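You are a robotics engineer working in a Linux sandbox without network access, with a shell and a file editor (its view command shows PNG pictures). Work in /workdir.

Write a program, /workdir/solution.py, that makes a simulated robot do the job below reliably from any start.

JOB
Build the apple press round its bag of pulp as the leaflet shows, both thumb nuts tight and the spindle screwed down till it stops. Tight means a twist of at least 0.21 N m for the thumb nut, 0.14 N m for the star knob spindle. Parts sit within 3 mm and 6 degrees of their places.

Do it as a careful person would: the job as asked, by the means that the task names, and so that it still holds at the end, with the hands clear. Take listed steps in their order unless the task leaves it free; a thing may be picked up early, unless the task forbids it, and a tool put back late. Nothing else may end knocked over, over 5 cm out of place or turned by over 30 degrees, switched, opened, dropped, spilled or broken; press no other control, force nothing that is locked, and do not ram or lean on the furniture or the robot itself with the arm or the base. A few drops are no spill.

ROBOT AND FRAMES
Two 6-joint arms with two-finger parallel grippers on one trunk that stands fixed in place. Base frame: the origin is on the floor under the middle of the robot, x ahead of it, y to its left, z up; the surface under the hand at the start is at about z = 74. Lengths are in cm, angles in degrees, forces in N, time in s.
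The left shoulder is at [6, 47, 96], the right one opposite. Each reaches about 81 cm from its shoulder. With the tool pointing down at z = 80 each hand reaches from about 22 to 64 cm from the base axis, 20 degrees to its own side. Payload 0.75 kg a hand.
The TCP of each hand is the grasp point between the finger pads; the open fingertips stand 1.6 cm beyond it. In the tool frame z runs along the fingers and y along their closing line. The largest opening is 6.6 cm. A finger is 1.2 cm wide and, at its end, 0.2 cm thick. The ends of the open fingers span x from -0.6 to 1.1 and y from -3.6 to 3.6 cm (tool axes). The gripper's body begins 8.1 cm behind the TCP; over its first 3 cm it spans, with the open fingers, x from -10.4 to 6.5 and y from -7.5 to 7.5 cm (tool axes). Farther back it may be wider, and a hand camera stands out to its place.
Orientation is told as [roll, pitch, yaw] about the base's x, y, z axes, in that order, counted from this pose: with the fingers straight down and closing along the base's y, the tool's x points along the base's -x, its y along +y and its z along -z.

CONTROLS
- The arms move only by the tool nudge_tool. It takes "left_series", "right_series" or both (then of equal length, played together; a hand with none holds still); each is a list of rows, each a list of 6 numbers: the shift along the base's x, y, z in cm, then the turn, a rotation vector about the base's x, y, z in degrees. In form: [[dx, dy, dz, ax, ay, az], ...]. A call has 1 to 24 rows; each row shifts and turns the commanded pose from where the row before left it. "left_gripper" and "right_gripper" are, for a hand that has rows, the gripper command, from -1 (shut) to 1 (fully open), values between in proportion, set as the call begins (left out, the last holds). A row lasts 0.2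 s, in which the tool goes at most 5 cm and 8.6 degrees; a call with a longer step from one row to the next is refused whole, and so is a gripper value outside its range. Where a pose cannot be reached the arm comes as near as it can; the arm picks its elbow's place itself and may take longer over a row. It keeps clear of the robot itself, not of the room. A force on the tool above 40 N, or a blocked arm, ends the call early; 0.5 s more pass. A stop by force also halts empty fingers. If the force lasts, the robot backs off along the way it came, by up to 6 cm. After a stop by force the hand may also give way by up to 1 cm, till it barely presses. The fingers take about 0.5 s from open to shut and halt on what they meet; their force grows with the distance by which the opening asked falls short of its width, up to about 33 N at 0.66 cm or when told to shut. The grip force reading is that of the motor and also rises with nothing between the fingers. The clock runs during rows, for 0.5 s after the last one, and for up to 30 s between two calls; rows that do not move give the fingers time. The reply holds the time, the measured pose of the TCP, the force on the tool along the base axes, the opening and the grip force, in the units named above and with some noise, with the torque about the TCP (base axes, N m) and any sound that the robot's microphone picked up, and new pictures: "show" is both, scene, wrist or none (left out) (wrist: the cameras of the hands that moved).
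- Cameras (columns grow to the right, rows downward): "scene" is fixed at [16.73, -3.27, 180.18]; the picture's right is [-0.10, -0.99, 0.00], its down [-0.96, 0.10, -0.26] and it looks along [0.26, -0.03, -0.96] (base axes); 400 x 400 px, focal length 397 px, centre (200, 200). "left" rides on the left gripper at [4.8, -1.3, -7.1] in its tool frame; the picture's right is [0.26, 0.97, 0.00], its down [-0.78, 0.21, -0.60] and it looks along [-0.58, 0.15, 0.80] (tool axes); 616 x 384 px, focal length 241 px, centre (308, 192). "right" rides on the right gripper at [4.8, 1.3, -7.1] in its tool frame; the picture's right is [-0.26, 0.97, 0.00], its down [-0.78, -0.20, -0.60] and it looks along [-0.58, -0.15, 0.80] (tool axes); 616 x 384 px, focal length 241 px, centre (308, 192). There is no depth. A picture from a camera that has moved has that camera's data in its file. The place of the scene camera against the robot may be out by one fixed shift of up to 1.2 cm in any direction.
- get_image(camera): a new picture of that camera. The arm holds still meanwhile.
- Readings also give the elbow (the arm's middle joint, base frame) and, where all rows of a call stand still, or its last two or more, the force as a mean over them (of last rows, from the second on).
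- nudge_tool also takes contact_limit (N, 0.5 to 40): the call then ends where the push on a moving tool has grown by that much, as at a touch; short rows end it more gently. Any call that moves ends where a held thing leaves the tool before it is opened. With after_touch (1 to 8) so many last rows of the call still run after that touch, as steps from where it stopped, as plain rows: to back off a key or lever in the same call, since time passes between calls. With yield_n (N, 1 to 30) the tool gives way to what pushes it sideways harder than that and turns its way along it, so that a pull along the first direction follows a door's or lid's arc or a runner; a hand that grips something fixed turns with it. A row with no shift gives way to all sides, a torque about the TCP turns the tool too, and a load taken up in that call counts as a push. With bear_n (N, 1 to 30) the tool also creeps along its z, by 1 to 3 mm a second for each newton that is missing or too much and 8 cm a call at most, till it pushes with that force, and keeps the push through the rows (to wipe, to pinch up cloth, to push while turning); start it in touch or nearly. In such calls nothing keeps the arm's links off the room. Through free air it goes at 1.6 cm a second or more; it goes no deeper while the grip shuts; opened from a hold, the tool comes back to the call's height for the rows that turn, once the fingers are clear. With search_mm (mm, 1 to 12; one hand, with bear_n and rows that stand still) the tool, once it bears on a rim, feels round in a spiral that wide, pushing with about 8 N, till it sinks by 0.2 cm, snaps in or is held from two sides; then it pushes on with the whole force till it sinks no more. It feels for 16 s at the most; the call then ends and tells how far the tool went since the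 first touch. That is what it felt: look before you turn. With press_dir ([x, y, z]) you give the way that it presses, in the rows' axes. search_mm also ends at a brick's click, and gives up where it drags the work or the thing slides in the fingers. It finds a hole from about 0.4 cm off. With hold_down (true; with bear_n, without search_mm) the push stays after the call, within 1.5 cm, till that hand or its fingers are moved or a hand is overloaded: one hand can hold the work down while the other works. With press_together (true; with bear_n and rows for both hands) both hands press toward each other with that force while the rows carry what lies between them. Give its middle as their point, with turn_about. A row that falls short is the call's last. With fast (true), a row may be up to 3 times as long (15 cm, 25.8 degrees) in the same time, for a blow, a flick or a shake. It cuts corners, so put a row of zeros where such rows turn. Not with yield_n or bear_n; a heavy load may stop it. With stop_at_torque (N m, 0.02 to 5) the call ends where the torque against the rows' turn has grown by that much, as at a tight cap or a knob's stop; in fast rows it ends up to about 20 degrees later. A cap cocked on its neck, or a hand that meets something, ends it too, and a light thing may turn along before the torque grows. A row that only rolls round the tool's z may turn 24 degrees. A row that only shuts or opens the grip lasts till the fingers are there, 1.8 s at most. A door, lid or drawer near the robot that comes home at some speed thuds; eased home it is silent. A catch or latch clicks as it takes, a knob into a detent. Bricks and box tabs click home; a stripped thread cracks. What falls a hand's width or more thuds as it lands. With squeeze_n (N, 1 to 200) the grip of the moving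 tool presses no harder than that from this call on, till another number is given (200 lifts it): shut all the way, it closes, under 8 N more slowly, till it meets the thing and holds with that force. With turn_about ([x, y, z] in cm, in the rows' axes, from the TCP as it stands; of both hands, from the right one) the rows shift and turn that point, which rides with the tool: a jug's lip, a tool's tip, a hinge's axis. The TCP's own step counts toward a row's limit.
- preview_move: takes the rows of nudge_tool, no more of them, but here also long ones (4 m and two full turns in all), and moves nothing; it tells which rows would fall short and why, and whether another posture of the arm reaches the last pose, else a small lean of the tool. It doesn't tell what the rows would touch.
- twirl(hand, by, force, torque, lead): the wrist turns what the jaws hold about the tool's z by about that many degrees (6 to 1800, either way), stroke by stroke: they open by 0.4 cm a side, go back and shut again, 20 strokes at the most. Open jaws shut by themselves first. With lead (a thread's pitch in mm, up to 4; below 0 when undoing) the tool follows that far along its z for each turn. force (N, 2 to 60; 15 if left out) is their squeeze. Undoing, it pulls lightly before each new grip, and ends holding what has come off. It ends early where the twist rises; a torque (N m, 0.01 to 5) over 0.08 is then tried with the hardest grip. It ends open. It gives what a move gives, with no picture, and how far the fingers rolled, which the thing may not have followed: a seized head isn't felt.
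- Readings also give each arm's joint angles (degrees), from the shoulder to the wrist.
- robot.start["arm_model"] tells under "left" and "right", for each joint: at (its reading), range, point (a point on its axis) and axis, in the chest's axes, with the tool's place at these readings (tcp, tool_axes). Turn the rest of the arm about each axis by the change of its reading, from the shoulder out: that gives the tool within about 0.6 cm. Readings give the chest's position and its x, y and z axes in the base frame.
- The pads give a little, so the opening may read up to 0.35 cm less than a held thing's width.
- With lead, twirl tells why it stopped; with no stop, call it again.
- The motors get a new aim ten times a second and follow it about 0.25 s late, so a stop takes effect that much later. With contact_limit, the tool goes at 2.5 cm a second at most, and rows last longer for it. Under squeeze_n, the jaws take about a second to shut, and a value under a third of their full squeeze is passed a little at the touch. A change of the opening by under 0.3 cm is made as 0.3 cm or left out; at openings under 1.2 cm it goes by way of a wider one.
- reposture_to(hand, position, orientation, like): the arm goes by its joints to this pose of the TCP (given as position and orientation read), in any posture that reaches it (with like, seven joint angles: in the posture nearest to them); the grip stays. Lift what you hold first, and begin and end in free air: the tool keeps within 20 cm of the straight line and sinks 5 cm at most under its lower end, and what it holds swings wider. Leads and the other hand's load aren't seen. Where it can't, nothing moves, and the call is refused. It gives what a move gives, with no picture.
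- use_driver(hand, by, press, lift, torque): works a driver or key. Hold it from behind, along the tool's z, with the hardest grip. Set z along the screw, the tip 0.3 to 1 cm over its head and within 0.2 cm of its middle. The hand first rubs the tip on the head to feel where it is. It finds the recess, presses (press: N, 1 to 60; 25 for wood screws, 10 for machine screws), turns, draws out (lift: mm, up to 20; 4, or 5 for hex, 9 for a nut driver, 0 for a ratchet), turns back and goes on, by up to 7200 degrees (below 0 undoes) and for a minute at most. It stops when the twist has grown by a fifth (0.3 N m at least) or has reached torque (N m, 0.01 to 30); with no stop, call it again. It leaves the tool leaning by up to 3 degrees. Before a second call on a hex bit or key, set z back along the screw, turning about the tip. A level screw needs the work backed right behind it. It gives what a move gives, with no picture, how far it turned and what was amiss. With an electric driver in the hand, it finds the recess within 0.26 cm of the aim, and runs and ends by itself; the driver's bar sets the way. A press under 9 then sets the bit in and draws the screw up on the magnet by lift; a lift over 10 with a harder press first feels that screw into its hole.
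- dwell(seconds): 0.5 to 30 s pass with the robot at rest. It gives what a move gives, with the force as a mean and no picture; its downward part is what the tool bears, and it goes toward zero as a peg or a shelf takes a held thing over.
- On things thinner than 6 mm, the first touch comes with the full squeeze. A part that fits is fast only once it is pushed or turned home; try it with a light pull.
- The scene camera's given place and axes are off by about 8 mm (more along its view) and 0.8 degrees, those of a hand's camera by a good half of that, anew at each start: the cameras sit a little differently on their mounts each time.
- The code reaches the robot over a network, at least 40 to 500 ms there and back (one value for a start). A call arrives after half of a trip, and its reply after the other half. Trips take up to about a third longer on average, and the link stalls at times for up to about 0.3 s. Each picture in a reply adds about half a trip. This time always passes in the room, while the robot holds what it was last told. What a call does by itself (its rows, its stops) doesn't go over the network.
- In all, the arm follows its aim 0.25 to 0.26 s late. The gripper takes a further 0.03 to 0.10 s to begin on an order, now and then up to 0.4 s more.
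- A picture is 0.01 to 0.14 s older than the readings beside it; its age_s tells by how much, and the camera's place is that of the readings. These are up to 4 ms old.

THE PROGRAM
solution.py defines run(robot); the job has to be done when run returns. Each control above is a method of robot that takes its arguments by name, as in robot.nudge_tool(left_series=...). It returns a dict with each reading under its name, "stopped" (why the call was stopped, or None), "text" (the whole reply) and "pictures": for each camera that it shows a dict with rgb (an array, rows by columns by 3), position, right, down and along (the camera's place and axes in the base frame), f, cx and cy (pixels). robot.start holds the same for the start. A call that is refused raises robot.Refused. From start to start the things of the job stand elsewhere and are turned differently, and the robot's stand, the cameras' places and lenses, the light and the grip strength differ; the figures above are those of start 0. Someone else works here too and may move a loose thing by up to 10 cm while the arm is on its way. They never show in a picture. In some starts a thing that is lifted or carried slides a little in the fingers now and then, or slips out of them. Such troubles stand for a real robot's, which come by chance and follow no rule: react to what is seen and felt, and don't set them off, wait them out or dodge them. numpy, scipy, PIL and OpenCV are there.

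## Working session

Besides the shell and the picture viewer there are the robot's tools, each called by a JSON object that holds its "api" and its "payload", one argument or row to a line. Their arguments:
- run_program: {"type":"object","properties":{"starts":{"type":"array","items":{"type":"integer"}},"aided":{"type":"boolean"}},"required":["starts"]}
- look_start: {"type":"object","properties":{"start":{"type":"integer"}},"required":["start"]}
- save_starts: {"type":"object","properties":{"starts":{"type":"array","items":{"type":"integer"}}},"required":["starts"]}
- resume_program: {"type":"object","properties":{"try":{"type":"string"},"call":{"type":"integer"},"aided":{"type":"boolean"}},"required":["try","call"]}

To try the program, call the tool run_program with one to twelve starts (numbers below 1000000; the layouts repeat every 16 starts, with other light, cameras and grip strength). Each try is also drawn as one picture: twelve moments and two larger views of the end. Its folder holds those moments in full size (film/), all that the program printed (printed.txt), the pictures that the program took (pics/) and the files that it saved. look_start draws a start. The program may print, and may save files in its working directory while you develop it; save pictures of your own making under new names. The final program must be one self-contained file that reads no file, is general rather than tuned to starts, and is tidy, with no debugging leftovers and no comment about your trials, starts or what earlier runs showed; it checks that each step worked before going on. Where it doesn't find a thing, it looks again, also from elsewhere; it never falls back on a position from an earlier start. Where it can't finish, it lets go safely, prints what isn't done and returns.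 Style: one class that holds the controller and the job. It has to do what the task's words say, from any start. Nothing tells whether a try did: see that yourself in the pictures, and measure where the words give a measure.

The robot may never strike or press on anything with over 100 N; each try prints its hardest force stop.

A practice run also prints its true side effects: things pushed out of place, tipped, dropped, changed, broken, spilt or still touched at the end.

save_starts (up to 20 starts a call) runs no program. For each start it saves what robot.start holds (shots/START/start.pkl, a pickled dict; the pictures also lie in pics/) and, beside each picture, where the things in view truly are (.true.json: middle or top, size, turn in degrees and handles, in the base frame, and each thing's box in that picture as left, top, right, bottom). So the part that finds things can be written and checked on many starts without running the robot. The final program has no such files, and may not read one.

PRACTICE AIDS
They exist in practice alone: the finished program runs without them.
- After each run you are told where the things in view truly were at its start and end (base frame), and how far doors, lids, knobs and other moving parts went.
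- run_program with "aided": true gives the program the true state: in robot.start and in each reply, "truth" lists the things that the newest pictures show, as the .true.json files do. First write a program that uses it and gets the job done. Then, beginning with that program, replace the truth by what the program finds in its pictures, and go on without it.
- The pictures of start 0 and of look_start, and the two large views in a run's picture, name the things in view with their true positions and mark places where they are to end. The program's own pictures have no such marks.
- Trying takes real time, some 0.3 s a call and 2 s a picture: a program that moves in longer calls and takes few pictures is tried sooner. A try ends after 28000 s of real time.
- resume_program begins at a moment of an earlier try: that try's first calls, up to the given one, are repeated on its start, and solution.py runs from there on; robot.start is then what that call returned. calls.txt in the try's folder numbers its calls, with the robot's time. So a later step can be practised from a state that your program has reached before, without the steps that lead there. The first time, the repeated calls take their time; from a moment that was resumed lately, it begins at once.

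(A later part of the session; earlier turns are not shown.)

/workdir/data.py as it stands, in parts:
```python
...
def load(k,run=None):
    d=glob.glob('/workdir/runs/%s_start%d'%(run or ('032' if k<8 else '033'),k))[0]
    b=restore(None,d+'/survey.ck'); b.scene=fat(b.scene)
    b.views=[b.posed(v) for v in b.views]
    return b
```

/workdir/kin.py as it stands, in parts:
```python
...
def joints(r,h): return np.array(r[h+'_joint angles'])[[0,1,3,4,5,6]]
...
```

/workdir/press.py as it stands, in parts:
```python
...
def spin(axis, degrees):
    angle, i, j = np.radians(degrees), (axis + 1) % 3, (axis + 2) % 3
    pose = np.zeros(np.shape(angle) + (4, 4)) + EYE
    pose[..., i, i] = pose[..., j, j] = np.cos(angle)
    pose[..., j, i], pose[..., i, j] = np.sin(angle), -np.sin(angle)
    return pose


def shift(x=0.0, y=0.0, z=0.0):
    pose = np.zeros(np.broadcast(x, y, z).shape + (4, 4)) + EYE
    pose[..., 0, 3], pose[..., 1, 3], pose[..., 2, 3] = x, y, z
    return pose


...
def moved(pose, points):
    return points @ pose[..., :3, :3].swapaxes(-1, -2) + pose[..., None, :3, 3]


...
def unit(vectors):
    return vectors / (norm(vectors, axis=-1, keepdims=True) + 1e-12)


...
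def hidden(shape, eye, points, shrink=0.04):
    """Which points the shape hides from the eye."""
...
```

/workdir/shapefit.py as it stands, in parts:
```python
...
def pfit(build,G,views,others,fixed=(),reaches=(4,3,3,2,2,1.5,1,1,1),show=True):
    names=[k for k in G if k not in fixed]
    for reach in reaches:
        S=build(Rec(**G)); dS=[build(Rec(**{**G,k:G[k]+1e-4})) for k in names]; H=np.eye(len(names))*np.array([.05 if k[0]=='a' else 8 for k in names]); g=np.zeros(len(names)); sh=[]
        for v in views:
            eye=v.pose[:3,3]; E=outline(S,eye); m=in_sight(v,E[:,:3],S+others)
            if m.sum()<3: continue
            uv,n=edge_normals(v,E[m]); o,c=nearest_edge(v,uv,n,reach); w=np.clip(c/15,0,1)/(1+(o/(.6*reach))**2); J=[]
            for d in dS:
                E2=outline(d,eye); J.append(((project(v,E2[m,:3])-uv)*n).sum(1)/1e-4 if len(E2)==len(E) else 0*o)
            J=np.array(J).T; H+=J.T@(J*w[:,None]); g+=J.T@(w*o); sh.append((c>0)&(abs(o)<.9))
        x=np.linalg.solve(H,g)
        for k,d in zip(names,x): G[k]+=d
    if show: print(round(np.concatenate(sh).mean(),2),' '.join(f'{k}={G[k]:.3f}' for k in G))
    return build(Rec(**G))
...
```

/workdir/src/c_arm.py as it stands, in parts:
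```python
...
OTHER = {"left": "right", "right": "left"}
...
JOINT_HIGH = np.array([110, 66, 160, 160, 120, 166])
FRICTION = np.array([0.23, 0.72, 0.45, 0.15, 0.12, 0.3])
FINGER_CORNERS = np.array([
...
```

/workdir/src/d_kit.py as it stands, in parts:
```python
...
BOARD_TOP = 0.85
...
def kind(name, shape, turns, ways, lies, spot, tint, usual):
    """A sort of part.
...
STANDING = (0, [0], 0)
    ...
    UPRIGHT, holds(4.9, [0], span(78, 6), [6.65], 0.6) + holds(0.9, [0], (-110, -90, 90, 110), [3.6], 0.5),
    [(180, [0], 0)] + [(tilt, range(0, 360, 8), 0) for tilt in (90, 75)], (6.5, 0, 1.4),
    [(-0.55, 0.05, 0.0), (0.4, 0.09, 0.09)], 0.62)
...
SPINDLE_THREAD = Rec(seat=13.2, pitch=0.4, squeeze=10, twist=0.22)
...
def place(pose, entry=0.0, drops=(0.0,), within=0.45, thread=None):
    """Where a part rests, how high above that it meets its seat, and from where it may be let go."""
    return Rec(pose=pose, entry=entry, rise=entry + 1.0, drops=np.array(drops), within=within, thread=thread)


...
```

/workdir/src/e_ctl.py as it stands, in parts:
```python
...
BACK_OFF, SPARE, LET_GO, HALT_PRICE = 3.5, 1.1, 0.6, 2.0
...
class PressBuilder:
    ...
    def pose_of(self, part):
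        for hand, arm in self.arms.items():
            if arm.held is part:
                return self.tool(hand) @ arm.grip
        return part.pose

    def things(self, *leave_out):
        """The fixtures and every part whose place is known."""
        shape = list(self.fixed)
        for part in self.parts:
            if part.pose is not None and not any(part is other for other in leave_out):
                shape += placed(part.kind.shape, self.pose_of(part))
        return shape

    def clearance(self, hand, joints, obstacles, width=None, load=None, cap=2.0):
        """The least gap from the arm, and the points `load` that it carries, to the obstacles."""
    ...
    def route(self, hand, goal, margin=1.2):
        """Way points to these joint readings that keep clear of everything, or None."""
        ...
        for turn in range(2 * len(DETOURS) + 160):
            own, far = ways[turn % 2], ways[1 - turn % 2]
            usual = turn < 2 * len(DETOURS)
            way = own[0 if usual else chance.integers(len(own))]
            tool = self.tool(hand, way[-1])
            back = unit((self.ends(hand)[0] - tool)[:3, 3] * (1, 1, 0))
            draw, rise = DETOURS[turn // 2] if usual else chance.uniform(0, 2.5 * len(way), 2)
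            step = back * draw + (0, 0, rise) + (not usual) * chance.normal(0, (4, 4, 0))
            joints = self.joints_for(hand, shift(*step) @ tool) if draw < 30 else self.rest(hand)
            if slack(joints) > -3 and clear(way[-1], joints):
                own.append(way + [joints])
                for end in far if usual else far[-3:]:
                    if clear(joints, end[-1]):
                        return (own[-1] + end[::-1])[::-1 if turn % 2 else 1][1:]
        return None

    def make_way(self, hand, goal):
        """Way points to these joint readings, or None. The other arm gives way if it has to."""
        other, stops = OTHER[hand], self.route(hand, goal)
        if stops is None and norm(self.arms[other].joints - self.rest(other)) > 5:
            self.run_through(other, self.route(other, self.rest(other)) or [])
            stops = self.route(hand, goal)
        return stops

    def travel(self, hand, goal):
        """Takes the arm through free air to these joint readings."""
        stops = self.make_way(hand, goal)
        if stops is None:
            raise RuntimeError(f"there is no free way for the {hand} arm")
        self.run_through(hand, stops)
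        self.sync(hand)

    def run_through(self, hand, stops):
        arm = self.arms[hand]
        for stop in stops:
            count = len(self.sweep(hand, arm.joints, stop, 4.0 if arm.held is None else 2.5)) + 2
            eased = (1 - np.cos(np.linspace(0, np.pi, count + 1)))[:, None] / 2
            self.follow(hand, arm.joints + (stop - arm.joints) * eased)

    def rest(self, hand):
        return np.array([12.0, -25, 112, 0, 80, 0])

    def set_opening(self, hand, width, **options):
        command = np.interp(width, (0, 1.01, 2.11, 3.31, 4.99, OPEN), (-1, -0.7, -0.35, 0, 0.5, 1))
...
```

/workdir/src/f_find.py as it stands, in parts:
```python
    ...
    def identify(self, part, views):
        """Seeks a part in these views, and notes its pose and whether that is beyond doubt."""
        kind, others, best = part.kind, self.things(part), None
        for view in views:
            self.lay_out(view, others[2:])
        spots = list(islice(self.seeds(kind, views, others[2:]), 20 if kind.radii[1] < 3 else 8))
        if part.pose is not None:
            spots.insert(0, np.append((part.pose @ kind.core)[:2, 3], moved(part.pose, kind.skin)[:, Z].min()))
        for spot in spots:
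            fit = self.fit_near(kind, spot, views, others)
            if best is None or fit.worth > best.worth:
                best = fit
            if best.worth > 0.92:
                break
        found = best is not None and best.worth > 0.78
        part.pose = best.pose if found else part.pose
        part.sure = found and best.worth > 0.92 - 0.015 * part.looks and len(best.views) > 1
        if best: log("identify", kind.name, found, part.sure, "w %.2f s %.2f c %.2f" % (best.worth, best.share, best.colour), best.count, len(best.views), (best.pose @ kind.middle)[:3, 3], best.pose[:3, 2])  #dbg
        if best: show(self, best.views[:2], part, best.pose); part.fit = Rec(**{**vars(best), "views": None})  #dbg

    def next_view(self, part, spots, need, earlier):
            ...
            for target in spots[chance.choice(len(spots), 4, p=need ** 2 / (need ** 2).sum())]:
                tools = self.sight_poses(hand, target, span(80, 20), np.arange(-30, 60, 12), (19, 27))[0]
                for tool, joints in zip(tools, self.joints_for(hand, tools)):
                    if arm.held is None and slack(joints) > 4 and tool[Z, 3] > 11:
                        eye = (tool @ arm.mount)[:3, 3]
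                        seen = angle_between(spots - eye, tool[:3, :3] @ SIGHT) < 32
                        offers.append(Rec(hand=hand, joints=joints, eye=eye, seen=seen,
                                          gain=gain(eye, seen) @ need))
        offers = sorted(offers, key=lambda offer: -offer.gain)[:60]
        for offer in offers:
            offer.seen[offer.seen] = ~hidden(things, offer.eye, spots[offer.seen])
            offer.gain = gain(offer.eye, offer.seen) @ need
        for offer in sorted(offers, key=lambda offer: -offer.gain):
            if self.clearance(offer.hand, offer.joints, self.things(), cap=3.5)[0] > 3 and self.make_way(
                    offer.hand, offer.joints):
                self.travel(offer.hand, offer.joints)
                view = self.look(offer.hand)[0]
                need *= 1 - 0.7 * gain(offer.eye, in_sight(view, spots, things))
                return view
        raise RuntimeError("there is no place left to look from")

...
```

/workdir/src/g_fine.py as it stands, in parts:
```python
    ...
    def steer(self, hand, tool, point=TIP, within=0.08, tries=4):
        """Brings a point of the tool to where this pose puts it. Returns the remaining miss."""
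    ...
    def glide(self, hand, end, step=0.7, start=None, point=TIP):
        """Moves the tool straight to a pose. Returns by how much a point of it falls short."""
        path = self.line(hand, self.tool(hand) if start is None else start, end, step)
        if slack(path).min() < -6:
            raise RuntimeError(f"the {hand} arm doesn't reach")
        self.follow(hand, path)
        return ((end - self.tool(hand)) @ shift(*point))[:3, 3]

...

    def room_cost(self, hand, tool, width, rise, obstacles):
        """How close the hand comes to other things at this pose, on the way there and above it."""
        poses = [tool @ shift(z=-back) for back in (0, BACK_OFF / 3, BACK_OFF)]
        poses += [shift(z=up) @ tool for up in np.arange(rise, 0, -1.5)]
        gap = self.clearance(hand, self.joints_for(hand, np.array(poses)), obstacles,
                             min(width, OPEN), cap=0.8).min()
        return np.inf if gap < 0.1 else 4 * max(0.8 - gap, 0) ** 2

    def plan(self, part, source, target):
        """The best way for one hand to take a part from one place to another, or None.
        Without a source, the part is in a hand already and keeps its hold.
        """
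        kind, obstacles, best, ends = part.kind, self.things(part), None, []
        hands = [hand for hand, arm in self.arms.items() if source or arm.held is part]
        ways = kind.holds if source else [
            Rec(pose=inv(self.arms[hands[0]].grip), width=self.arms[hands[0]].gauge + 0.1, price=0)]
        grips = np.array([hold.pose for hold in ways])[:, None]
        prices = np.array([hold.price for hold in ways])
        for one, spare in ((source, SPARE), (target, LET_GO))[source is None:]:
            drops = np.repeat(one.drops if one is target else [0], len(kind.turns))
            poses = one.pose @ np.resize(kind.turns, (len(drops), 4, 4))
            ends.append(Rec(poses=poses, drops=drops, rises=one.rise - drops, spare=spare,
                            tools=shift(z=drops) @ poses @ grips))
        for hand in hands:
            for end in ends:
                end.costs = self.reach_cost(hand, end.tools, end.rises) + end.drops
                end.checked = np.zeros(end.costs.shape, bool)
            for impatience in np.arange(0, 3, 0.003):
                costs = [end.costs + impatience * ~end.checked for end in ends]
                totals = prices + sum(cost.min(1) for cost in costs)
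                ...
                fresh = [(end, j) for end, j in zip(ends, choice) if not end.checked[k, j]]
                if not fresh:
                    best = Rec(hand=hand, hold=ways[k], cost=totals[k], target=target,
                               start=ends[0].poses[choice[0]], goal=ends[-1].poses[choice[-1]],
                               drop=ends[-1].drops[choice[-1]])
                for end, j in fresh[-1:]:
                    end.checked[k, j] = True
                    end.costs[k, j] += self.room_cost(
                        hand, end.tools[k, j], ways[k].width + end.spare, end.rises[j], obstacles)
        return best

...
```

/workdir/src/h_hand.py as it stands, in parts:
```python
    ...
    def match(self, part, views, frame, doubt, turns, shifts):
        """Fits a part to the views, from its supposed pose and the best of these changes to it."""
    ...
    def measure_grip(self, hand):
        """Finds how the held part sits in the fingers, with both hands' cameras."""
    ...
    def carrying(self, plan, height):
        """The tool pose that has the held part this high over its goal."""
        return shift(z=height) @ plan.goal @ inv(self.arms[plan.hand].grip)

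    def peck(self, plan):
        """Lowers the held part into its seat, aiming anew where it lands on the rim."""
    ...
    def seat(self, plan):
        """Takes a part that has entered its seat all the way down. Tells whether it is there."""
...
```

```bash
cd /workdir; cat src/h_hand.py src/i_screw.py src/j_job.py
```

```text
    # -- watching the work

    def watch(self, hand, part):
        """Puts the other hand's camera where it sees the held part across this hand's view."""
        other = OTHER[hand]
        arm, pose = self.arms[other], self.pose_of(part)
        points = moved(pose, part.kind.skin[::len(part.kind.skin) // 60 + 1])
        target = (points.mean(0) + pose[:3, 3]) / 2
        first = target - (self.tool(hand) @ self.arms[hand].mount)[:3, 3]
        obstacles = self.things() + self.body(hand)
        screens = self.things(part) + self.body(hand)
        tools = self.sight_poses(other, target, span(75, 15), np.arange(-10, 80, 10), (21, 25, 30, 36, 44))[0]
        tools = np.concatenate([self.tool(other)[None], tools])
        joints, rays = self.joints_for(other, tools), target - (tools @ arm.mount)[:, :3, 3]
        costs = (norm(rays, axis=1) / 10 + 4 * abs(unit(rays) @ unit(first)) ** 2
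                 + 6 * (unit(rays)[:, Z] + 0.5) ** 2 + 1e3 * (slack(joints) < 4))
        costs[0] += 1e3 * (angle_between(rays[0], tools[0, :3, :3] @ SIGHT) > 18) - 0.5
        best = Rec(cost=100, index=None)
        for k in np.argsort(costs)[:120]:
            if costs[k] >= best.cost:
                break
            cost = costs[k] + 4 * hidden(screens, target - rays[k], points).mean()
            if cost < best.cost and self.clearance(other, joints[k], obstacles, cap=4.5)[0] > 4:
                best = Rec(cost=cost, index=k)
        log("watch", best, None if best.index is None else (rays[best.index], unit(rays[best.index]) @ unit(first)))  #dbg
        if best.index and self.route(other, joints[best.index]):
            self.travel(other, joints[best.index])

    def match(self, part, views, frame, doubt, turns, shifts):
        """Fits a part to the views, from its supposed pose and the best of these changes to it."""
        pose, others, shape = self.pose_of(part), self.things(part), part.kind.shape
        starts = search(shape, frame @ turns @ inv(frame) @ pose, shifts @ frame[:3, :3].T, views, others,
                        1, 4)
        fits = []
        for start in [pose] + starts:
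            fit = align(placed(shape, start), start @ inv(pose) @ frame, views, others, doubt,
                        (2, 1.5, 1, 1, 1))
            fit.pose = fit.change @ start
            fits.append(fit)
        return max(fits, key=lambda fit: fit.share + 0.02 * (fit is fits[0]))

    def measure_grip(self, hand):
        """Finds how the held part sits in the fingers, with both hands' cameras."""
        arm = self.arms[hand]
        views = self.look(OTHER[hand], hand)
        if arm.width < arm.gauge - 0.3 - 0.12 * arm.gauge:
            raise RuntimeError(f"the {arm.held.kind.name} has slipped")
        frame = self.tool(hand) @ shift(*TIP) @ shift(z=-0.6)
        for reach in 1, 2.5:
            fit = self.match(arm.held, views, frame, [0.2, 0.15, 0.2, 3, 4, 3], spin(Y, span(12 * reach, 2)),
                             grid(span(0.8 * reach, 0.1), span(0.2, 0.1), span(0.8 * reach, 0.1)))
            log("grip", six_of(inv(frame) @ fit.pose @ inv(self.pose_of(arm.held)) @ frame), round(fit.share, 2), fit.count)  #dbg
            if fit.share > 0.8 * arm.held.kind.usual:
                break
        arm.grip = inv(self.tool(hand)) @ fit.pose
        show(self, views, arm.held)  #dbg

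    def check_part(self, part, hands, doubt, reach=(1, 1, 0)):
        """Measures a part that stands free, and notes whether it is there at all."""
        views = self.look(*hands)
        fit = self.match(part, views, shift(*part.pose[:3, 3]), doubt, [EYE],
                         grid(*[span(half, 0.1) for half in reach]))
        log("part", step_between(part.pose, fit.pose), round(fit.share, 2), fit.count)  #dbg
        show(self, views, part, fit.pose)  #dbg
        part.sure = fit.share > 0.72 * part.kind.usual
        if part.sure:
            part.pose = fit.pose

    # -- taking and placing

    def fetch(self, part, plan):
        """Takes hold of a part and lifts it."""
        hand, arm, hold = plan.hand, self.arms[plan.hand], plan.hold
        part.pose, rise = plan.start, self.source_of(part).rise
        self.set_opening(hand, min(hold.width + SPARE, OPEN))
        self.travel(hand, self.joints_for(hand, part.pose @ hold.pose @ shift(z=-BACK_OFF)))
        self.check_part(part, [hand], (0.15, 0.15, 0.03, 1, 1, 1))
        if not part.sure or norm((part.pose - plan.start)[:3, 3]) > 0.6:
            raise RuntimeError(f"the {part.kind.name} isn't where it was")
        tool, part.sure = part.pose @ hold.pose, False
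        self.steer(hand, tool @ shift(z=-2.5), within=0.1)
        short = self.glide(hand, tool)
        if norm(short) > 0.9:
            raise RuntimeError(f"the fingers don't get round the {part.kind.name}")
        miss = self.steer(hand, tool, within=0.1, tries=3)
        self.set_opening(hand, 0)
        log("at", short, miss, "shut", arm.width, hold.width, (self.tool(hand) - tool)[:3, 3])  #dbg
        if abs(arm.width + 0.1 - hold.width) > 0.25 + 0.12 * hold.width:
            self.set_opening(hand, min(hold.width + SPARE, OPEN))
            raise RuntimeError(f"the fingers have missed the {part.kind.name}")
        arm.held, arm.grip, arm.gauge = part, inv(self.tool(hand)) @ part.pose, arm.width
        short = self.glide(hand, shift(z=rise) @ tool, 0.5)
        log("lift", short, arm.width, arm.force)  #dbg

    def carrying(self, plan, height):
        """The tool pose that has the held part this high over its goal."""
        return shift(z=height) @ plan.goal @ inv(self.arms[plan.hand].grip)

    def peck(self, plan):
        """Lowers the held part into its seat, aiming anew where it lands on the rim."""
        hand, entry, foot = plan.hand, plan.target.entry, self.arms[plan.hand].grip[:3, 3]
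        above, inside = [self.carrying(plan, h) for h in (entry + 0.5, max(entry - 0.7, plan.drop))]
        lead = np.zeros(3)
        self.steer(hand, above, foot)
        for _ in range(4):
            short = self.glide(hand, shift(*lead) @ inside, 0.3, shift(*lead) @ above, foot) - lead
            log("enter", lead, short, self.arms[hand].force)  #dbg
            if short[Z] > -0.3:
                return True
            lead += 0.6 * short * (1, 1, 0)
            self.glide(hand, shift(*lead) @ above)
        return False

    def seat(self, plan):
        """Takes a part that has entered its seat all the way down. Tells whether it is there."""
        hand, arm = plan.hand, self.arms[plan.hand]
        for press in (0.05, 0.25):
            height = (self.pose_of(arm.held) - plan.goal)[Z, 3]
            if height > plan.drop + 0.1:
                self.glide(hand, self.carrying(plan, plan.drop - press), 0.5, self.carrying(plan, height))
            self.measure_grip(hand)
            miss = (self.pose_of(arm.held) - plan.goal)[:3, 3]
            log("seat", miss, arm.force)  #dbg
            if miss[Z] < plan.drop + 0.22:
                return norm(miss[:2]) < 0.3
        return False

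    def deliver(self, plan):
        """Brings the held part into its place."""
        hand, arm, entry = plan.hand, self.arms[plan.hand], plan.target.entry
        self.travel(hand, self.joints_for(hand, self.carrying(plan, plan.target.rise)))
        self.watch(hand, arm.held)
        for _ in range(3):
            self.steer(hand, self.carrying(plan, entry + 0.8), arm.grip[:3, 3], 0.2)
            before = arm.grip
            self.measure_grip(hand)
            slid = step_between(inv(before), inv(arm.grip))
            if norm(slid * (1, 1, 1, 0.1, 0.1, 0.1)) > 1:
                raise RuntimeError(f"the {arm.held.kind.name} has slid in the fingers")
            if self.peck(plan) and self.seat(plan):
                return
            self.glide(hand, self.carrying(plan, plan.target.rise), 0.5)
            self.sync(hand)
        raise RuntimeError(f"the {arm.held.kind.name} doesn't go in")

    def release(self, plan):
        """Lets go of the part, draws back and looks at it."""
        hand, arm = plan.hand, self.arms[plan.hand]
        part, tool = arm.held, self.tool(hand)
        part.pose, arm.held = plan.goal, None
        self.set_opening(hand, min(plan.hold.width + LET_GO, OPEN))
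        self.glide(hand, tool @ shift(z=-BACK_OFF))
        self.check_part(part, [OTHER[hand], hand], (0.15, 0.15, 0.15, 2, 2, 2))

    def recover(self):
        """Gets the hands clear after a step has gone wrong, and notes what they have lost."""
        self.call("dwell", seconds=0.5)
        for hand, arm in self.arms.items():
            if arm.held is not None and arm.width < 0.5 * arm.gauge:
                arm.held.pose, arm.held.sure, arm.held = self.pose_of(arm.held), False, None
            tool, others = self.tool(hand), self.things(arm.held)
            if self.clearance(hand, arm.joints, others, load=self.load_of(hand))[0] < 1:
                away = tool @ shift(z=-BACK_OFF) if arm.held is None else shift(z=1) @ tool
                try:
                    self.glide(hand, away)
                except RuntimeError as trouble:
                    print(trouble)
                self.sync(hand)

    def install(self, part, target):
        """Gets a part into its place, whatever happens to it on the way."""
        for _ in range(12):
            try:
                loose = self.arms["left"].held is not part and self.arms["right"].held is not part
                if loose and not part.sure:
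                    self.seek(part)
                if loose and sits(part, target):
                    return self.screw(part, target) if target.thread else None
                plan = self.first_leg(part, target)
                log("MOVE", part.kind.name, ps(plan))  #dbg
                if loose:
                    self.fetch(part, plan)
                self.deliver(plan)
                self.release(plan)
            except (RuntimeError, self.robot.Refused) as trouble:
                print(f"{trouble}; trying again")
                log("TROUBLE", trouble)  #dbg
                self.recover()
        raise LookupError(f"the {part.kind.name} won't go into its place")

    # -- screwing

    def arc(self, part, target):
        """The hand, hold and tool turns that give the longest clockwise stroke."""
        turns, things, best = spin(Z, np.arange(270, -270, -6.0)), self.things(part), None
        ends = shift(*target.pose[:2, 3], np.array([[part.pose[Z, 3]], [target.thread.seat]]))
        for hand in SIDE:
            for hold in part.kind.holds:
                if hold.width < 2 or not 15 < np.degrees(np.arcsin(hold.pose[X, Z])) < 62:
                    continue
                joints = self.joints_for(hand, ends @ turns @ hold.pose)
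                backed = self.joints_for(hand, ends @ turns @ hold.pose @ shift(z=-BACK_OFF))
                good = ((slack(joints) > 3) & (joints[..., 2] > 42)).all(0)
                if good.any():
                    good[good] = self.clearance(hand, joints[1, good], things, min(hold.width + 1.4, OPEN),
                                                cap=0.5) > 0.15
                good[1:] &= abs(np.diff(joints[0], axis=0)).max(1) < 25
                doors, first = (slack(backed) > 0).all(0), 0
                for last in range(len(turns)):
                    first = max(first, last - 21) if good[last] else last + 1
                    worth = 6 * (last - first) - 20 * hold.price
                    if doors[first:last + 1].any() and (best is None or worth > best.worth):
                        inner = first + np.flatnonzero(doors[first:last + 1])
                        best = Rec(hand=hand, hold=hold, turns=turns[first:last + 1], worth=worth,
                                   door=inner[len(inner) // 2] - first)
        if best is None or len(best.turns) < 6:
            raise RuntimeError(f"neither hand can turn the {part.kind.name}")
        return best

    def stroke(self, hand, part, thread, tools):
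        """Grips a part and turns it through these tool poses. Tells whether its twist ended that."""
        arm = self.arms[hand]
        self.sync(hand)
        miss = self.steer(hand, tools[0], within=0.12)
        self.set_opening(hand, 0, squeeze_n=thread.squeeze)
        width = arm.width  #dbg
        start, t0 = self.tool(hand), self.twist(hand, part)
        stopped = self.follow(hand, self.joints_for(hand, tools), stop_at_torque=thread.twist)
        turned = -six_of(self.tool(hand) @ inv(start))[5]
        log("stroke", miss, "w %.2f %.2f" % (width, arm.width), "turned %.0f" % turned, "tw %.2f %.2f" % (t0, self.twist(hand, part)), arm.force, (self.tool(hand) @ inv(tools[-1]) @ part.pose - part.pose)[:3, 3], stopped)  #dbg
        return turned, stopped

    def twist(self, hand, part):
        """The torque that the hand feels about a part's upright axis."""
        arm = self.arms[hand]
        return (arm.torque + np.cross((self.tool(hand) - part.pose)[:3, 3], arm.force) / 100)[Z]

    def screw(self, part, target):
        """Screws a part down that stands on its thread, stroke by stroke, till it is tight."""
        thread, arc = target.thread, self.arc(part, target)
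        hand, width, firm = arc.hand, min(arc.hold.width + 1.4, OPEN), 0
        log("ARC", hand, len(arc.turns) * 6 - 6, arc.door, angle_between(arc.hold.pose[:3, 2], -EYE[2, :3]))  #dbg

        def tools():
            return shift(*target.pose[:2, 3], part.pose[Z, 3]) @ arc.turns @ arc.hold.pose

        def swing(last):
            now = abs(six_of(tools() @ inv(self.tool(hand)))[:, 5]).argmin()
            if now != last:
                self.follow(hand, self.joints_for(hand, tools()[np.linspace(now, last, abs(last - now) + 1, dtype=int)]))

        self.travel(OTHER[hand], self.rest(OTHER[hand]))
        self.set_opening(hand, width)
        self.travel(hand, self.joints_for(hand, tools()[arc.door] @ shift(z=-BACK_OFF)))
        self.steer(hand, tools()[arc.door] @ shift(z=-2.5), within=0.12)
        self.glide(hand, tools()[arc.door])
        for count in range(90):
            if count % 3 == 0 or firm:
                self.check_part(part, [hand], (0.03, 0.03, 0.2, 0.5, 0.5, 0.1), (0, 0, 0.6))
                log("Z", count, part.pose[:3, 3])  #dbg
                if not (part.sure and sits(part, target)):
                    raise RuntimeError(f"the {part.kind.name} isn't on its thread")
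            if firm > 1:
                break
            swing(0)
            turned, stopped = self.stroke(hand, part, thread, tools())
            self.set_opening(hand, width, squeeze_n=200)
            part.pose = shift(z=-min(thread.pitch * turned / 360, max(part.pose[Z, 3] - thread.seat, 0))) @ part.pose
            firm = firm + 1 if stopped and part.pose[Z, 3] < thread.seat + 0.3 else 0
        self.sync(hand)
        swing(arc.door)
        self.glide(hand, tools()[arc.door] @ shift(z=-BACK_OFF))
        if firm < 2:
            raise LookupError(f"the {part.kind.name} doesn't get tight")

    # -- the job

    def steps(self):
        """The parts with their places, in the leaflet's order."""
        def of(kind):
            return [part for part in self.parts if part.kind is kind]

        def posts(kind):
            parts = sorted(of(kind), key=lambda part: 0 if part.pose is None else -part.pose[Y, 3])
            return zip(parts, (POST_Y, -POST_Y))

        yield from zip(of(STAVE), map(socket_place, SOCKET_ORDER))
        yield of(HOOP)[0], place(shift(z=10.6), 1.4, within=0.3)
        yield of(BAG)[0], place(shift(z=SOCKET_FLOOR), 8.9, within=0.26)
        yield of(PLATE)[0], place(shift(z=9.3), 3.1, within=0.26)
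        for sleeve, y in posts(SLEEVE):
            yield sleeve, place(shift(0, y, POST_SHOULDER), ROD_TOP - POST_SHOULDER, (0, 1, 2))
        yield of(BEAM)[0], place(shift(z=15.28), ROD_TOP - 15.28, within=0.3)
        for nut, y in posts(NUT):
            yield nut, place(shift(0, y, 17.63), ROD_TOP - 17.63, thread=NUT_THREAD)
        yield of(SPINDLE)[0], place(shift(z=16.2), 0.66, thread=SPINDLE_THREAD)
```

```bash
cd /workdir; cp -r src src_035; python - <<'E'
import re
def sub(f,a,b,n=1):
    s=open(f).read(); assert s.count(a)>=1,(f,a); 
    if n==1: assert s.count(a)==1,(f,a,s.count(a))
    open(f,'w').write(s.replace(a,b))
# 1 spindle
sub('src/j_job.py','place(shift(z=16.2), 0.66, thread=SPINDLE_THREAD)','place(shift(z=14.8), 2.06, (0, 0.6), thread=SPINDLE_THREAD)')
sub('src/d_kit.py','    [(180, [0], 0)] + [(tilt, range(0, 360, 8), 0) for tilt in (90, 75)], (6.5, 0, 1.4),','    [STANDING, (180, [0], 0)] + [(tilt, range(0, 360, 8), 0) for tilt in (90, 75)], (6.5, 0, 1.4),')
sub('src/f_find.py','''        found = best is not None and best.worth > 0.78
''','''        found = best is not None and best.worth > 0.78 and best.count > 35
''')
sub('src/f_find.py','''part.sure = found and best.worth > 0.92 - 0.015 * part.looks and len(best.views) > 1''','''part.sure = found and best.worth > 0.92 - 0.015 * part.looks and len(best.views) > 1 and best.count > 80''')
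sub('src/f_find.py','''            if best.worth > 0.92:
''','''            if best.worth > 0.92 and best.count > 80:
''')
sub('src/f_find.py','''            if best is None or fit.worth > best.worth:
                best = fit
''','''            if fit.count > 35 and (best is None or fit.worth > best.worth):
                best = fit
''')
sub('src/f_find.py','if best.worth > 0.92 and best.count > 80:','if best is not None and best.worth > 0.92 and best.count > 80:')
sub('src/f_find.py',' and best.count > 35\n','\n')
# 3 room
sub('src/g_fine.py','def room_cost(self, hand, tool, width, rise, obstacles):','def room_cost(self, hand, tool, width, rise, obstacles, least):')
sub('src/g_fine.py','return np.inf if gap < 0.1 else 4 * max(0.8 - gap, 0) ** 2','return np.inf if gap < least else 4 * max(0.8 - gap, 0) ** 2 + 15 * max(0.1 - gap, 0)')
sub('src/g_fine.py','for one, spare in ((source, SPARE), (target, LET_GO))[source is None:]:','for one, spare, least in ((source, SPARE, 0.1), (target, LET_GO, -0.15))[source is None:]:')
sub('src/g_fine.py','rises=one.rise - drops, spare=spare,','rises=one.rise - drops, spare=spare, least=least,')
sub('src/g_fine.py','end.rises[j], obstacles)','end.rises[j], obstacles, end.least)')
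# 4 make_way
sub('src/e_ctl.py','''    def make_way(self, hand, goal):
        """Way points to these joint readings, or None. The other arm gives way if it has to."""
        other, stops = OTHER[hand], self.route(hand, goal)
        if stops is None and norm(self.arms[other].joints - self.rest(other)) > 5:
            self.run_through(other, self.route(other, self.rest(other)) or [])
            stops = self.route(hand, goal)
        return stops
''','''    def make_way(self, hand, goal, margins=(1.2, 0.6, 0.25)):
        """Way points to these joint readings, or None. The other arm gives way if it has to."""
        other = OTHER[hand]
        for margin in margins:
            stops = self.route(hand, goal, margin)
            if stops is None and norm(self.arms[other].joints - REST) > 5:
                self.run_through(other, self.route(other, REST, margin) or [])
                stops = self.route(hand, goal, margin)
            if stops is not None:
                log("margin", margin) if margin < 1 else None  #dbg
                return stops
        return None
''')
sub('src/e_ctl.py','''    def rest(self, hand):
        return np.array([12.0, -25, 112, 0, 80, 0])

''','')
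for f in ('src/e_ctl.py','src/i_screw.py'):
    s=open(f).read(); s=s.replace('self.rest(hand)','REST').replace('self.rest(OTHER[hand])','REST'); open(f,'w').write(s)
sub('src/c_arm.py','FRICTION = ','REST = np.array([12.0, -25, 112, 0, 80, 0])\nFRICTION = ')
# 5 next_view
sub('src/f_find.py','''        offers = sorted(offers, key=lambda offer: -offer.gain)[:60]
''','''        obstacles = self.things()
        offers = list(islice((offer for offer in sorted(offers, key=lambda offer: -offer.gain) if self.clearance(
            offer.hand, offer.joints, obstacles, cap=3.5)[0] > 3), 50))
''')
sub('src/f_find.py','''            if self.clearance(offer.hand, offer.joints, self.things(), cap=3.5)[0] > 3 and self.make_way(
                    offer.hand, offer.joints):
''','''            if self.make_way(offer.hand, offer.joints):
''')
sub('src/h_hand.py','''                arm.held.pose, arm.held.sure, arm.held = self.pose_of(arm.held), False, None
''','''                pose = self.pose_of(arm.held)
                fall = moved(pose, arm.held.kind.skin)[:, Z].min() - BOARD_TOP
                arm.held.pose, arm.held.sure, arm.held = shift(z=-fall) @ pose, False, None
''')
# 6 grip
sub('src/h_hand.py','def measure_grip(self, hand):','def measure_grip(self, hand, reaches=(1, 2.5)):')
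sub('src/h_hand.py','for reach in 1, 2.5:','for reach in reaches:')
sub('src/h_hand.py','''            before = arm.grip
            self.measure_grip(hand)
''','''            before = arm.grip
            self.measure_grip(hand, [2.5])
''')
# 7 peck
s=open('src/h_hand.py').read()
a=s.index('    def peck('); b=s.index('    def seat(')
s=s[:a]+'''    def peck(self, plan, spread):
        """Lowers the held part into its seat, aiming anew and round about where it lands on the rim."""
        hand, entry, foot = plan.hand, plan.target.entry, self.arms[plan.hand].grip[:3, 3]
        above, inside = [self.carrying(plan, h) for h in (entry + 0.5, max(entry - 0.7, plan.drop))]
        lead = np.zeros(3)
        self.steer(hand, above, foot)
        for k in range(5 if spread else 3):
            aside = (spin(Z, 90 * k + 170 * spread) @ shift(spread * (k > 0)))[:3, 3]
            aim = shift(*lead + aside)
            if k:
                self.glide(hand, aim @ above)
            short = self.glide(hand, aim @ inside, 0.3, aim @ above, foot)
            log("enter", lead, aside, short - lead, self.arms[hand].force)  #dbg
            if short[Z] < -0.3:
                more = max(short[Z], -0.45)
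                short = self.glide(hand, shift(z=more) @ aim @ inside, 0.3, aim @ inside, foot) - (0, 0, more)
                log("  push", short - lead, self.arms[hand].force)  #dbg
            if short[Z] > -0.3:
                return True
            lead += 0.6 * (short - lead) * (1, 1, 0)
        return False

'''+s[b:]
open('src/h_hand.py','w').write(s)
sub('src/h_hand.py','return norm(miss[:2]) < 0.3','return norm(miss[:2]) < plan.target.within + 0.1')
sub('src/h_hand.py','''        for _ in range(3):
            self.steer(hand, self.carrying(plan, entry + 0.8)''','''        for spread in 0, 0.16, 0.27:
            self.steer(hand, self.carrying(plan, entry + 0.8)''')
sub('src/h_hand.py','self.peck(plan) and','self.peck(plan, spread) and')
# 8 watch
s=open('src/h_hand.py').read()
a=s.index('        best = Rec(cost=100, index=None)'); b=s.index('    def match(')
s=s[:a]+'''        offers = []
        for k in np.argsort(costs)[:120]:
            if costs[k] > 100 or len(offers) > 3 and costs[k] > min(offers)[0]:
                break
            if self.clearance(other, joints[k], obstacles, cap=4.5)[0] > 4:
                offers.append((costs[k] + 4 * hidden(screens, target - rays[k], points).mean(), k))
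        for _, k in sorted(offers)[:4]:
            log("watch", _, k, rays[k], unit(rays[k]) @ unit(first))  #dbg
            if k == 0 or self.route(other, joints[k]):
                return self.travel(other, joints[k]) if k else None

'''+s[b:]
open('src/h_hand.py','w').write(s)
E
grep -n "rest(" src/*.py t*.py | head; ./lf 035 4 "STEP 15" 75 190
```

```text
t21.py:13:    for h in SIDE: b.arms[h].joints=b.rest(h); b.arms[h].width=6.6
STEP 15 beam 897
MOVE beam right w3.20 h1.56 t36 cost 5.2 drop 0.00 [ 10.6 -26.    2.3]->[ 0.   0.  15.3]
part [ 0.03 -0.02  0.    1.04 -1.27 -0.32] 0.86 140
at [-0.33 -0.02 -0.53] [-0.    0.04 -0.08] shut 3.17 3.2 [-0.01 -0.04  0.08]
lift [0.24 0.12 0.82] 3.17 [ 7.6  1.9 -8.5]
watch namespace(cost=np.float64(2.4082643879486203), index=np.int64(121)) (array([ -0.45, -19.04,  -8.84]), np.float64(0.2601483002476848))
grip [ 0.   -0.03  0.27 -0.78  0.72 -0.49] 0.73 227
enter [0. 0. 0.] [-0.05  0.03 -0.1 ] [ 2.1  1.5 -1.3]
grip [-0.01  0.   -0.01 -0.09 -0.14 -0.02] 0.73 202
seat [ 0.03 -0.06  0.15] [1.7 1.7 0.2]
part [ 0.03 -0.1  -0.01 -0.13 -1.18 -0.19] 0.76 235
CHECKPOINT step15 862 cpu 101 clock 1287.5
STEP 16 nut 942
MOVE nut left w2.90 h2.18 t30 cost 2.1 drop 0.00 [-15.   32.    0.9]->[ 0.   9.8 17.6]
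part [-0.03  0.03  0.01 -0.45  0.5   0.  ] 0.74 75
at [-0.03 -0.06 -0.19] [-0.03 -0.06 -0.19] shut 2.71 2.9 [0.01 0.02 0.17]
lift [-0.18  0.1  -0.22] 2.71 [-1.3  0.1 -4.6]
watch namespace(cost=np.float64(3.2091976039245314), index=np.int64(346)) (array([ 3.43, 18.74, -8.84]), np.float64(-0.0073006341227643936))
grip [-0.03 -0.01 -0.03 -0.18 -0.35  0.11] 0.75 114
enter [0. 0. 0.] [ 0.09 -0.02  0.06] [ 0.6 -1.4  1.3]
grip [ 0.    0.04  0.05 -0.27  0.37  0.14] 0.74 114
seat [ 0.    0.02 -0.05] [-0.4 -1.3  6.8]
part [ 0.01  0.02 -0.05  0.46 -0.07 -0.  ] 0.79 159
ARC left 120 10 48.00000000010319
part [-0.02 -0.02  0.03 -0.11 -0.21 -0.  ] 0.61 84
Z 0 [-0.01  9.8  17.62]
stroke [-0.    0.05 -0.31] w 2.90 2.71 turned 120 tw -0.06 0.20 [-9.5  2.9 -0.3] [-0.05  0.03  0.06] None
stroke [ 0.06  0.04 -0.18] w 2.86 2.83 turned 120 tw -0.09 0.14 [-10.2   5.3   0.7] [-0.04  0.04  0.07] None
stroke [ 0.08 -0.04 -0.12] w 2.91 2.91 turned 120 tw 0.12 0.19 [-9.8  3.5 -0.9] [-0.04  0.04 -0.04] None
part [-0.   -0.    0.03 -0.48  0.02 -0.  ] 0.68 84
Z 3 [-0.01  9.8  17.52]
stroke [-0.   -0.01 -0.08] w 2.75 2.71 turned 120 tw -0.07 0.19 [-9.1  4.7 -0.4] [-0.05 -0.03  0.04] None
stroke [ 0.09 -0.03 -0.08] w 2.88 2.86 turned 120 tw -0.12 0.19 [-11.2   6.    1.1] [-0.05  0.04  0.06] None
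stroke [ 0.06 -0.07 -0.15] w 2.91 2.90 turned 120 tw 0.11 0.11 [-9.1  4.  -0.3] [-0.06 -0.07  0.12] None
part [-0.    0.   -0.   -0.21  0.04 -0.  ] 0.71 86
Z 6 [-0.01  9.8  17.39]
stroke [ 0.04 -0.05 -0.08] w 2.71 2.71 turned 119 tw -0.15 0.17 [-8.9  2.5  1.7] [-0.06  0.02 -0.19] None
stroke [ 0.07 -0.08 -0.06] w 2.90 2.88 turned 119 tw -0.10 0.20 [-9.2  3.3  0.2] [-0.06  0.02  0.02] None
stroke [-0.02 -0.   -0.15] w 2.90 2.71 turned 120 tw 0.07 0.22 [-9.2  4.6 -0.4] [-0.01  0.12  0.05] None
part [ 0.   -0.    0.02 -0.24 -0.11  0.  ] 0.7 86
Z 9 [-0.01  9.8  17.28]
stroke [ 0.09  0.03 -0.15] w 2.90 2.86 turned 120 tw -0.12 0.12 [-8.7  2.7 -0.3] [-0.05  0.02  0.1 ] None
stroke [ 0.03 -0.09 -0.09] w 2.91 2.90 turned 120 tw 0.15 0.20 [-9.1  4.6  0.7] [-0.03  0.09  0.03] None
stroke [ 0.07 -0.05  0.  ] w 2.71 2.71 turned 120 tw 0.06 0.19 [-7.9  3.5 -1.1] [-0.06 -0.01 -0.02] None
part [ 0.01 -0.   -0.01 -0.   -0.07  0.  ] 0.71 84
Z 12 [-0.    9.8  17.14]
stroke [ 0.04 -0.07  0.17] w 2.88 2.71 turned 120 tw 0.17 0.12 [-10.3   5.8  -0.4] [-0.    0.23 -0.1 ] None
stroke [ 0.06 -0.08 -0.13] w 2.90 2.90 turned 120 tw -0.17 0.17 [-9.6  3.5 -0.6] [-0.07  0.09 -0.17] None
stroke [-0.02  0.04 -0.17] w 2.90 2.71 turned 120 tw 0.08 0.18 [-10.2   4.3  -0.1] [-0.04  0.1  -0.16] None
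part [-0.01 -0.01  0.   -0.19  0.03 -0.  ] 0.71 84
Z 15 [-0.02  9.79 17.02]
stroke [0.06 0.   0.19] w 2.88 2.71 turned 120 tw -0.07 0.18 [-11.2   4.9  -0.8] [-0.03  0.23 -0.08] None
stroke [ 0.06  0.08 -0.15] w 2.90 2.88 turned 120 tw -0.11 0.17 [-8.3  3.8 -0.3] [-0.05  0.03  0.17] None
stroke [ 0.06 -0.05 -0.21] w 2.90 2.71 turned 120 tw -0.07 0.15 [-10.    4.9   1.4] [-0.04  0.03  0.22] None
part [-0.   -0.01  0.01  0.22 -0.14  0.  ] 0.69 86
Z 18 [-0.02  9.78 16.91]
  ! 1023 nudge_tool stopped in row 16 (left hand): the torque grew by the amount asked; the commanded pose is now the measured one {'stopped in row 16 (left hand)': 'the torque grew by the a
stroke [ 0.11 -0.03 -0.08] w 2.88 2.77 turned 90 tw 0.16 -0.09 [ 3.2 -0.6  4.2] [-0.06  0.03 -0.08] stopped in row 16 (left hand): the torque grew by the amount asked; the commanded pose is 
part [ 0.02  0.01  0.02 -0.05 -0.32  0.  ] 0.68 84
Z 19 [ 0.    9.79 16.89]
stroke [0.06 0.05 0.27] w 2.77 2.85 turned 120 tw 0.11 0.26 [-10.9   6.2   1.3] [-0.02  0.27  0.  ] None
  ! 1038 nudge_tool stopped in row 3 (left hand): the torque grew by the amount asked; the commanded pose is now the measured one {'stopped in row 3 (left hand)': 'the torque grew by the amo
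stroke [ 0.05  0.03 -0.05] w 2.77 2.83 turned 3 tw -0.03 -0.06 [-2.9  5.8 -2.3] [-0.09 -0.03 -0.13] stopped in row 3 (left hand): the torque grew by the amount asked; the commanded pose is n
part [ 0.01  0.   -0.    0.21  0.02  0.  ] 0.63 84
Z 21 [ 0.01  9.8  16.87]
  ! 1045 nudge_tool stopped in row 3 (left hand): the torque grew by the amount asked; the commanded pose is now the measured one {'stopped in row 3 (left hand)': 'the torque grew by the amo
stroke [ 0.07 -0.03 -0.13] w 2.77 2.82 turned 3 tw 0.04 -0.12 [-3.   6.7 -2.8] [-0.15 -0.04  0.13] stopped in row 3 (left hand): the torque grew by the amount asked; the commanded pose is no
part [ 0.01 -0.01 -0.01  0.25  0.1   0.  ] 0.66 86
Z 22 [ 0.01  9.78 16.86]
CHECKPOINT step16 1050 cpu 104 clock 1640.7
STEP 17 nut 1161
MOVE nut left w2.90 h2.22 t6 cost 4.6 drop 0.00 [-12.8  21.6   0.9]->[-14.    5.    0.8]
part [ 0.  0.  0. -0. -0.  0.] 0.0 75
TROUBLE the nut isn't where it was
identify nut True True w 1.02 s 0.77 c 0.78 107 2 [-15.35  12.61   1.73] [-0.01  0.    1.  ]
```

```bash
cd /workdir; ls shots/0 shots/0/pics 2>/dev/null | head -20; f=$(ls shots/0/pics/*scene*.true.json | head -1); python - <<E
import json
d=json.load(open("$f"))
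t=d if isinstance(d,list) else d.get('things',d)
for x in t:
    s=json.dumps(x)
    if 'nut' in s or 'spindle' in s: print(s)
E
./lf 035 10 "ARC" 60 170 | grep -v "^part" | tail -22
```

```text
shots/0:
pics
start.pkl

shots/0/pics:
000_left.json
000_left.png
000_left.true.json
000_right.json
000_right.png
000_right.true.json
000_scene.json
000_scene.png
000_scene.true.json
  ! 1062 nudge_tool stopped in row 9 (left hand): the torque grew by the amount asked; the commanded pose is now the measured one {'stopped in row 9 (left hand)': 'the to
stroke [ 0.05 -0.03  0.08] w 2.87 2.75 turned 41 tw 0.01 -0.02 [-2.5  4.   0.2] [-0.54  0.17 -0.11] stopped in row 9 (left hand): the torque grew by the amount asked; the
Z 18 [ 0.02  9.8  16.86]
CHECKPOINT step16 1067 cpu 100 clock 1865.5
STEP 17 nut 1194
MOVE nut right w2.90 h2.23 t18 cost 1.6 drop 0.00 [-14.5   8.8   0.8]->[ 0.  -9.8 17.6]
at [-0.06 -0.01 -0.16] [-0.06 -0.01 -0.16] shut 2.72 2.9 [0.06 0.08 0.16]
lift [0.12 0.08 0.36] 2.72 [ 0.   1.6 -4. ]
watch namespace(cost=np.float64(3.534218108373687), index=np.int64(171)) (array([  2.86, -20.09,  -5.4 ]), np.float64(-0.04585798028122063))
grip [ 0.11 -0.04 -0.07  0.47  2.33 -0.2 ] 0.73 112
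enter [0. 0. 0.] [-0.06 -0.03 -0.52] [2.  1.  9.9]
enter [-0.04 -0.02  0.  ] [ 0.05  0.05 -0.25] [0.9 0.6 2. ]
grip [ 0.01 -0.02 -0.08 -0.92  1.8   0.34] 0.71 107
seat [-0.01 -0.04  0.16] [0.9 0.5 2.3]
ARC right 126 11 18.00000000035271
Z 0 [ 0.01 -9.81 17.61]
stroke [ 0.   -0.06 -0.22] w 2.89 2.72 turned 126 tw -0.04 0.11 [-6.6 -5.6 -4.6] [-0.21  0.07 -0.28] None
stroke [-0.03  0.1  -0.13] w 2.75 2.74 turned 126 tw 0.09 0.09 [-8.2 -8.   0.3] [ 0.03 -0.01  0.09] None
stroke [ 0.07 -0.06 -0.2 ] w 2.83 2.81 turned 126 tw 0.05 0.10 [-4.1 -2.5 -0.7] [-0.01 -0.01  0.15] None
Z 3 [ 0.02 -9.79 17.5 ]
stroke [ 0.08  0.   -0.1 ] w 2.91 2.89 turned 126 tw 0.05 0.08 [-9.5 -9.1  0. ] [-0.03  0.04  0.39] None
stroke [-0.    0.06  0.16] w 2.93 2.91 turned 126 tw -0.04 0.14 [-8.8 -7.5 -0.1] [-0.09  0.02  0.02] None
```

```bash
cd /workdir; python - <<E
import json
d=json.load(open("shots/0/pics/000_scene.true.json"))
s=json.dumps(d)
import re
print(len(s)); print(s[:600])
for m in re.finditer('nut|spindle',s): print(s[max(0,m.start()-30):m.start()+260]); print()
E
ls runs/035*/ | head -30; grep -h "stopped in" runs/035_start*/log.txt | grep ^stroke | cut -c1-100
```

```text
2563
{"time_s": 0.0, "things": [{"name": "stave", "centre": [56.5, 26.0, 79.1], "size": [2.4, 1.0, 8.5], "yaw": -90.0, "tilt": 0, "foot_top_z": [74.9, 83.4], "box": [79, 161, 96, 174]}, {"name": "stave", "centre": [56.5, 20.2, 79.1], "size": [2.4, 1.0, 8.5], "yaw": -90.0, "tilt": 0, "foot_top_z": [74.9, 83.4], "box": [102, 159, 117, 173]}, {"name": "stave", "centre": [56.5, 14.4, 79.1], "size": [2.4, 1.0, 8.5], "yaw": -90.0, "tilt": 0, "foot_top_z": [74.9, 83.4], "box": [124, 157, 138, 171]}, {"name": "stave", "centre": [56.5, 8.6, 79.1], "size": [2.4, 1.0, 8.5], "yaw": -90.0, "tilt": 0, "foot_top_
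runs/035_start0/:
calls.txt
film
film.png
log.txt
pics
printed.txt
rec.pkl
solution.py

runs/035_start1/:
calls.txt
film
film.png
log.txt
pics
printed.txt
rec.pkl
s
solution.py
sp_above.ck
step10.ck
step11.ck
step12.ck
step13.ck
step14.ck
step15.ck
step16.ck
step17.ck
step9.ck
stroke [ 0.07 -0.01 -0.13] w 2.81 2.81 turned 54 tw -0.07 -0.08 [-2.4  3.8 -2.5] [-0.15  0.01  0.17]
stroke [ 0.03  0.07 -0.13] w 2.74 2.74 turned 5 tw -0.06 -0.43 [-5.3  7.4 -0.8] [-0.04  0.06  0.25] 
stroke [0.01 0.06 0.1 ] w 2.85 2.74 turned 56 tw 0.06 -0.05 [-4.6 -3.2  0.3] [-0.25 -0.13 -0.03] sto
stroke [0.03 0.04 0.06] w 2.81 2.74 turned 14 tw -0.09 -0.08 [-8.4 -7.   0.5] [ 0.01 -0.52 -0.03] st
stroke [ 0.05 -0.03 -0.03] w 2.83 2.74 turned 79 tw -0.08 -0.12 [ 1.9 -1.   2.7] [0.   0.13 0.15] st
stroke [ 0.05 -0.03  0.08] w 2.87 2.75 turned 41 tw 0.01 -0.02 [-2.5  4.   0.2] [-0.54  0.17 -0.11] 
stroke [0.06 0.08 0.06] w 2.87 2.72 turned 103 tw -0.01 -0.37 [2.1 2.6 1.6] [-0.08 -0.   -0.15] stop
stroke [ 0.06 -0.01  0.08] w 2.87 2.75 turned 18 tw 0.01 -0.11 [-8.3 -5.8 -0.1] [-0.23 -0.53 -0.08] 
stroke [ 0.02  0.08 -0.01] w 2.88 2.72 turned 16 tw -0.13 -0.31 [-1.5  4.3 -2.6] [-0.14  0.03 -0.01]
stroke [ 0.1  -0.04  0.1 ] w 2.88 2.76 turned 21 tw 0.11 -0.02 [0.9 1.6 0.2] [ 0.19 -0.05 -0.04] sto
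stroke [-0.04  0.05 -0.1 ] w 2.90 2.72 turned 67 tw -0.01 -0.49 [-1.7 -0.4 -0.3] [-0.09 -0.16  0.07]
stroke [-0.06 -0.   -0.  ] w 2.92 2.76 turned 29 tw 0.01 -0.04 [-6.2 -3.6  0.9] [-0.03 -0.38 -0.  ] 
stroke [ 0.02 -0.1  -0.01] w 2.92 2.72 turned 29 tw -0.04 -0.25 [-7.6 -3.9  0.4] [ 0.   -0.61 -0.02]
stroke [ 0.11 -0.03 -0.08] w 2.88 2.77 turned 90 tw 0.16 -0.09 [ 3.2 -0.6  4.2] [-0.06  0.03 -0.08] 
stroke [ 0.05  0.03 -0.05] w 2.77 2.83 turned 3 tw -0.03 -0.06 [-2.9  5.8 -2.3] [-0.09 -0.03 -0.13] 
stroke [ 0.07 -0.03 -0.13] w 2.77 2.82 turned 3 tw 0.04 -0.12 [-3.   6.7 -2.8] [-0.15 -0.04  0.13] s
stroke [-0.05 -0.02  0.14] w 2.85 2.77 turned 58 tw -0.02 -0.00 [-2.8 -2.1  1.1] [-0.17 -0.14 -0.1 ]
stroke [0.06 0.05 0.08] w 2.83 2.77 turned 15 tw -0.06 -0.11 [-8.3 -6.2  0. ] [-0.   -0.46 -0.11] st
```

```bash
cd /workdir; python - <<E
import json,glob
names={}
for f in glob.glob("shots/*/pics/*.true.json"):
    for t in json.load(open(f))['things']: names.setdefault(t['name'],t)
for n,t in names.items(): print(json.dumps(t)[:200])
E
grep -rl '"truth"\|aided' runs/*/calls.txt 2>/dev/null | head -3; ls runs | head -50 | tr '\n' ' '
```

```text
{"name": "stave", "centre": [56.5, 26.0, 79.1], "size": [2.4, 1.0, 8.5], "yaw": -90.0, "tilt": 0, "foot_top_z": [74.9, 83.4]}
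{"name": "steel hoop", "centre": [38.5, -29.5, 75.8], "size": [12.8, 12.8, 1.8], "yaw": -90.0, "tilt": 0, "foot_top_z": [74.9, 76.6], "box": [253, 126, 303, 165]}
{"name": "apple pulp bag", "centre": [36.9, -51.9, 78.0], "size": [8.4, 8.4, 8.0], "yaw": 19.0, "tilt": 0, "foot_top_z": [74.0, 82.0], "box": [317, 79, 339, 112]}
{"name": "pressing plate", "centre": [50.5, -27.0, 76.8], "size": [8.3, 8.3, 3.8], "yaw": -90.0, "tilt": 0, "foot_top_z": [74.9, 78.7], "box": [220, 117, 251, 144]}
{"name": "cross beam", "centre": [58.5, -34.0, 76.9], "size": [22.6, 3.2, 1.6], "yaw": -90.0, "tilt": 0, "foot_top_z": [76.1, 77.7], "box": [198, 80, 252, 128]}
{"name": "black sleeve", "centre": [33.3, -0.2, 76.7], "size": [1.7, 1.7, 3.6], "yaw": -68.0, "tilt": 0, "foot_top_z": [74.9, 78.5], "box": [229, 222, 238, 236]}
{"name": "thumb nut", "centre": [38.0, 24.3, 75.7], "size": [2.8, 2.8, 1.7], "yaw": 117.0, "tilt": 0, "foot_top_z": [74.9, 76.6], "box": [126, 189, 134, 198]}
002_start1 003_start0 004_start0 005_start0 006_start0 007_start0 007_start4 008_start0 009_start0 010_start0 011_start0 012_start0 013_start0 014_start0 015_start0 016_start0 017_start0 018_start0 019_start0 020_start0 021_start0 022_start0 023_start0 024_start0 025_start0 026_start0 027_start0 028_start0 029_start0 030_start0 031_start0 032_start0 032_start1 032_start2 032_start3 032_start4 032_start5 032_start6 032_start7 033_start10 033_start11 033_start12 033_start13 033_start14 033_start15 033_start8 033_start9 034_start6 035_start0 035_start1 
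```

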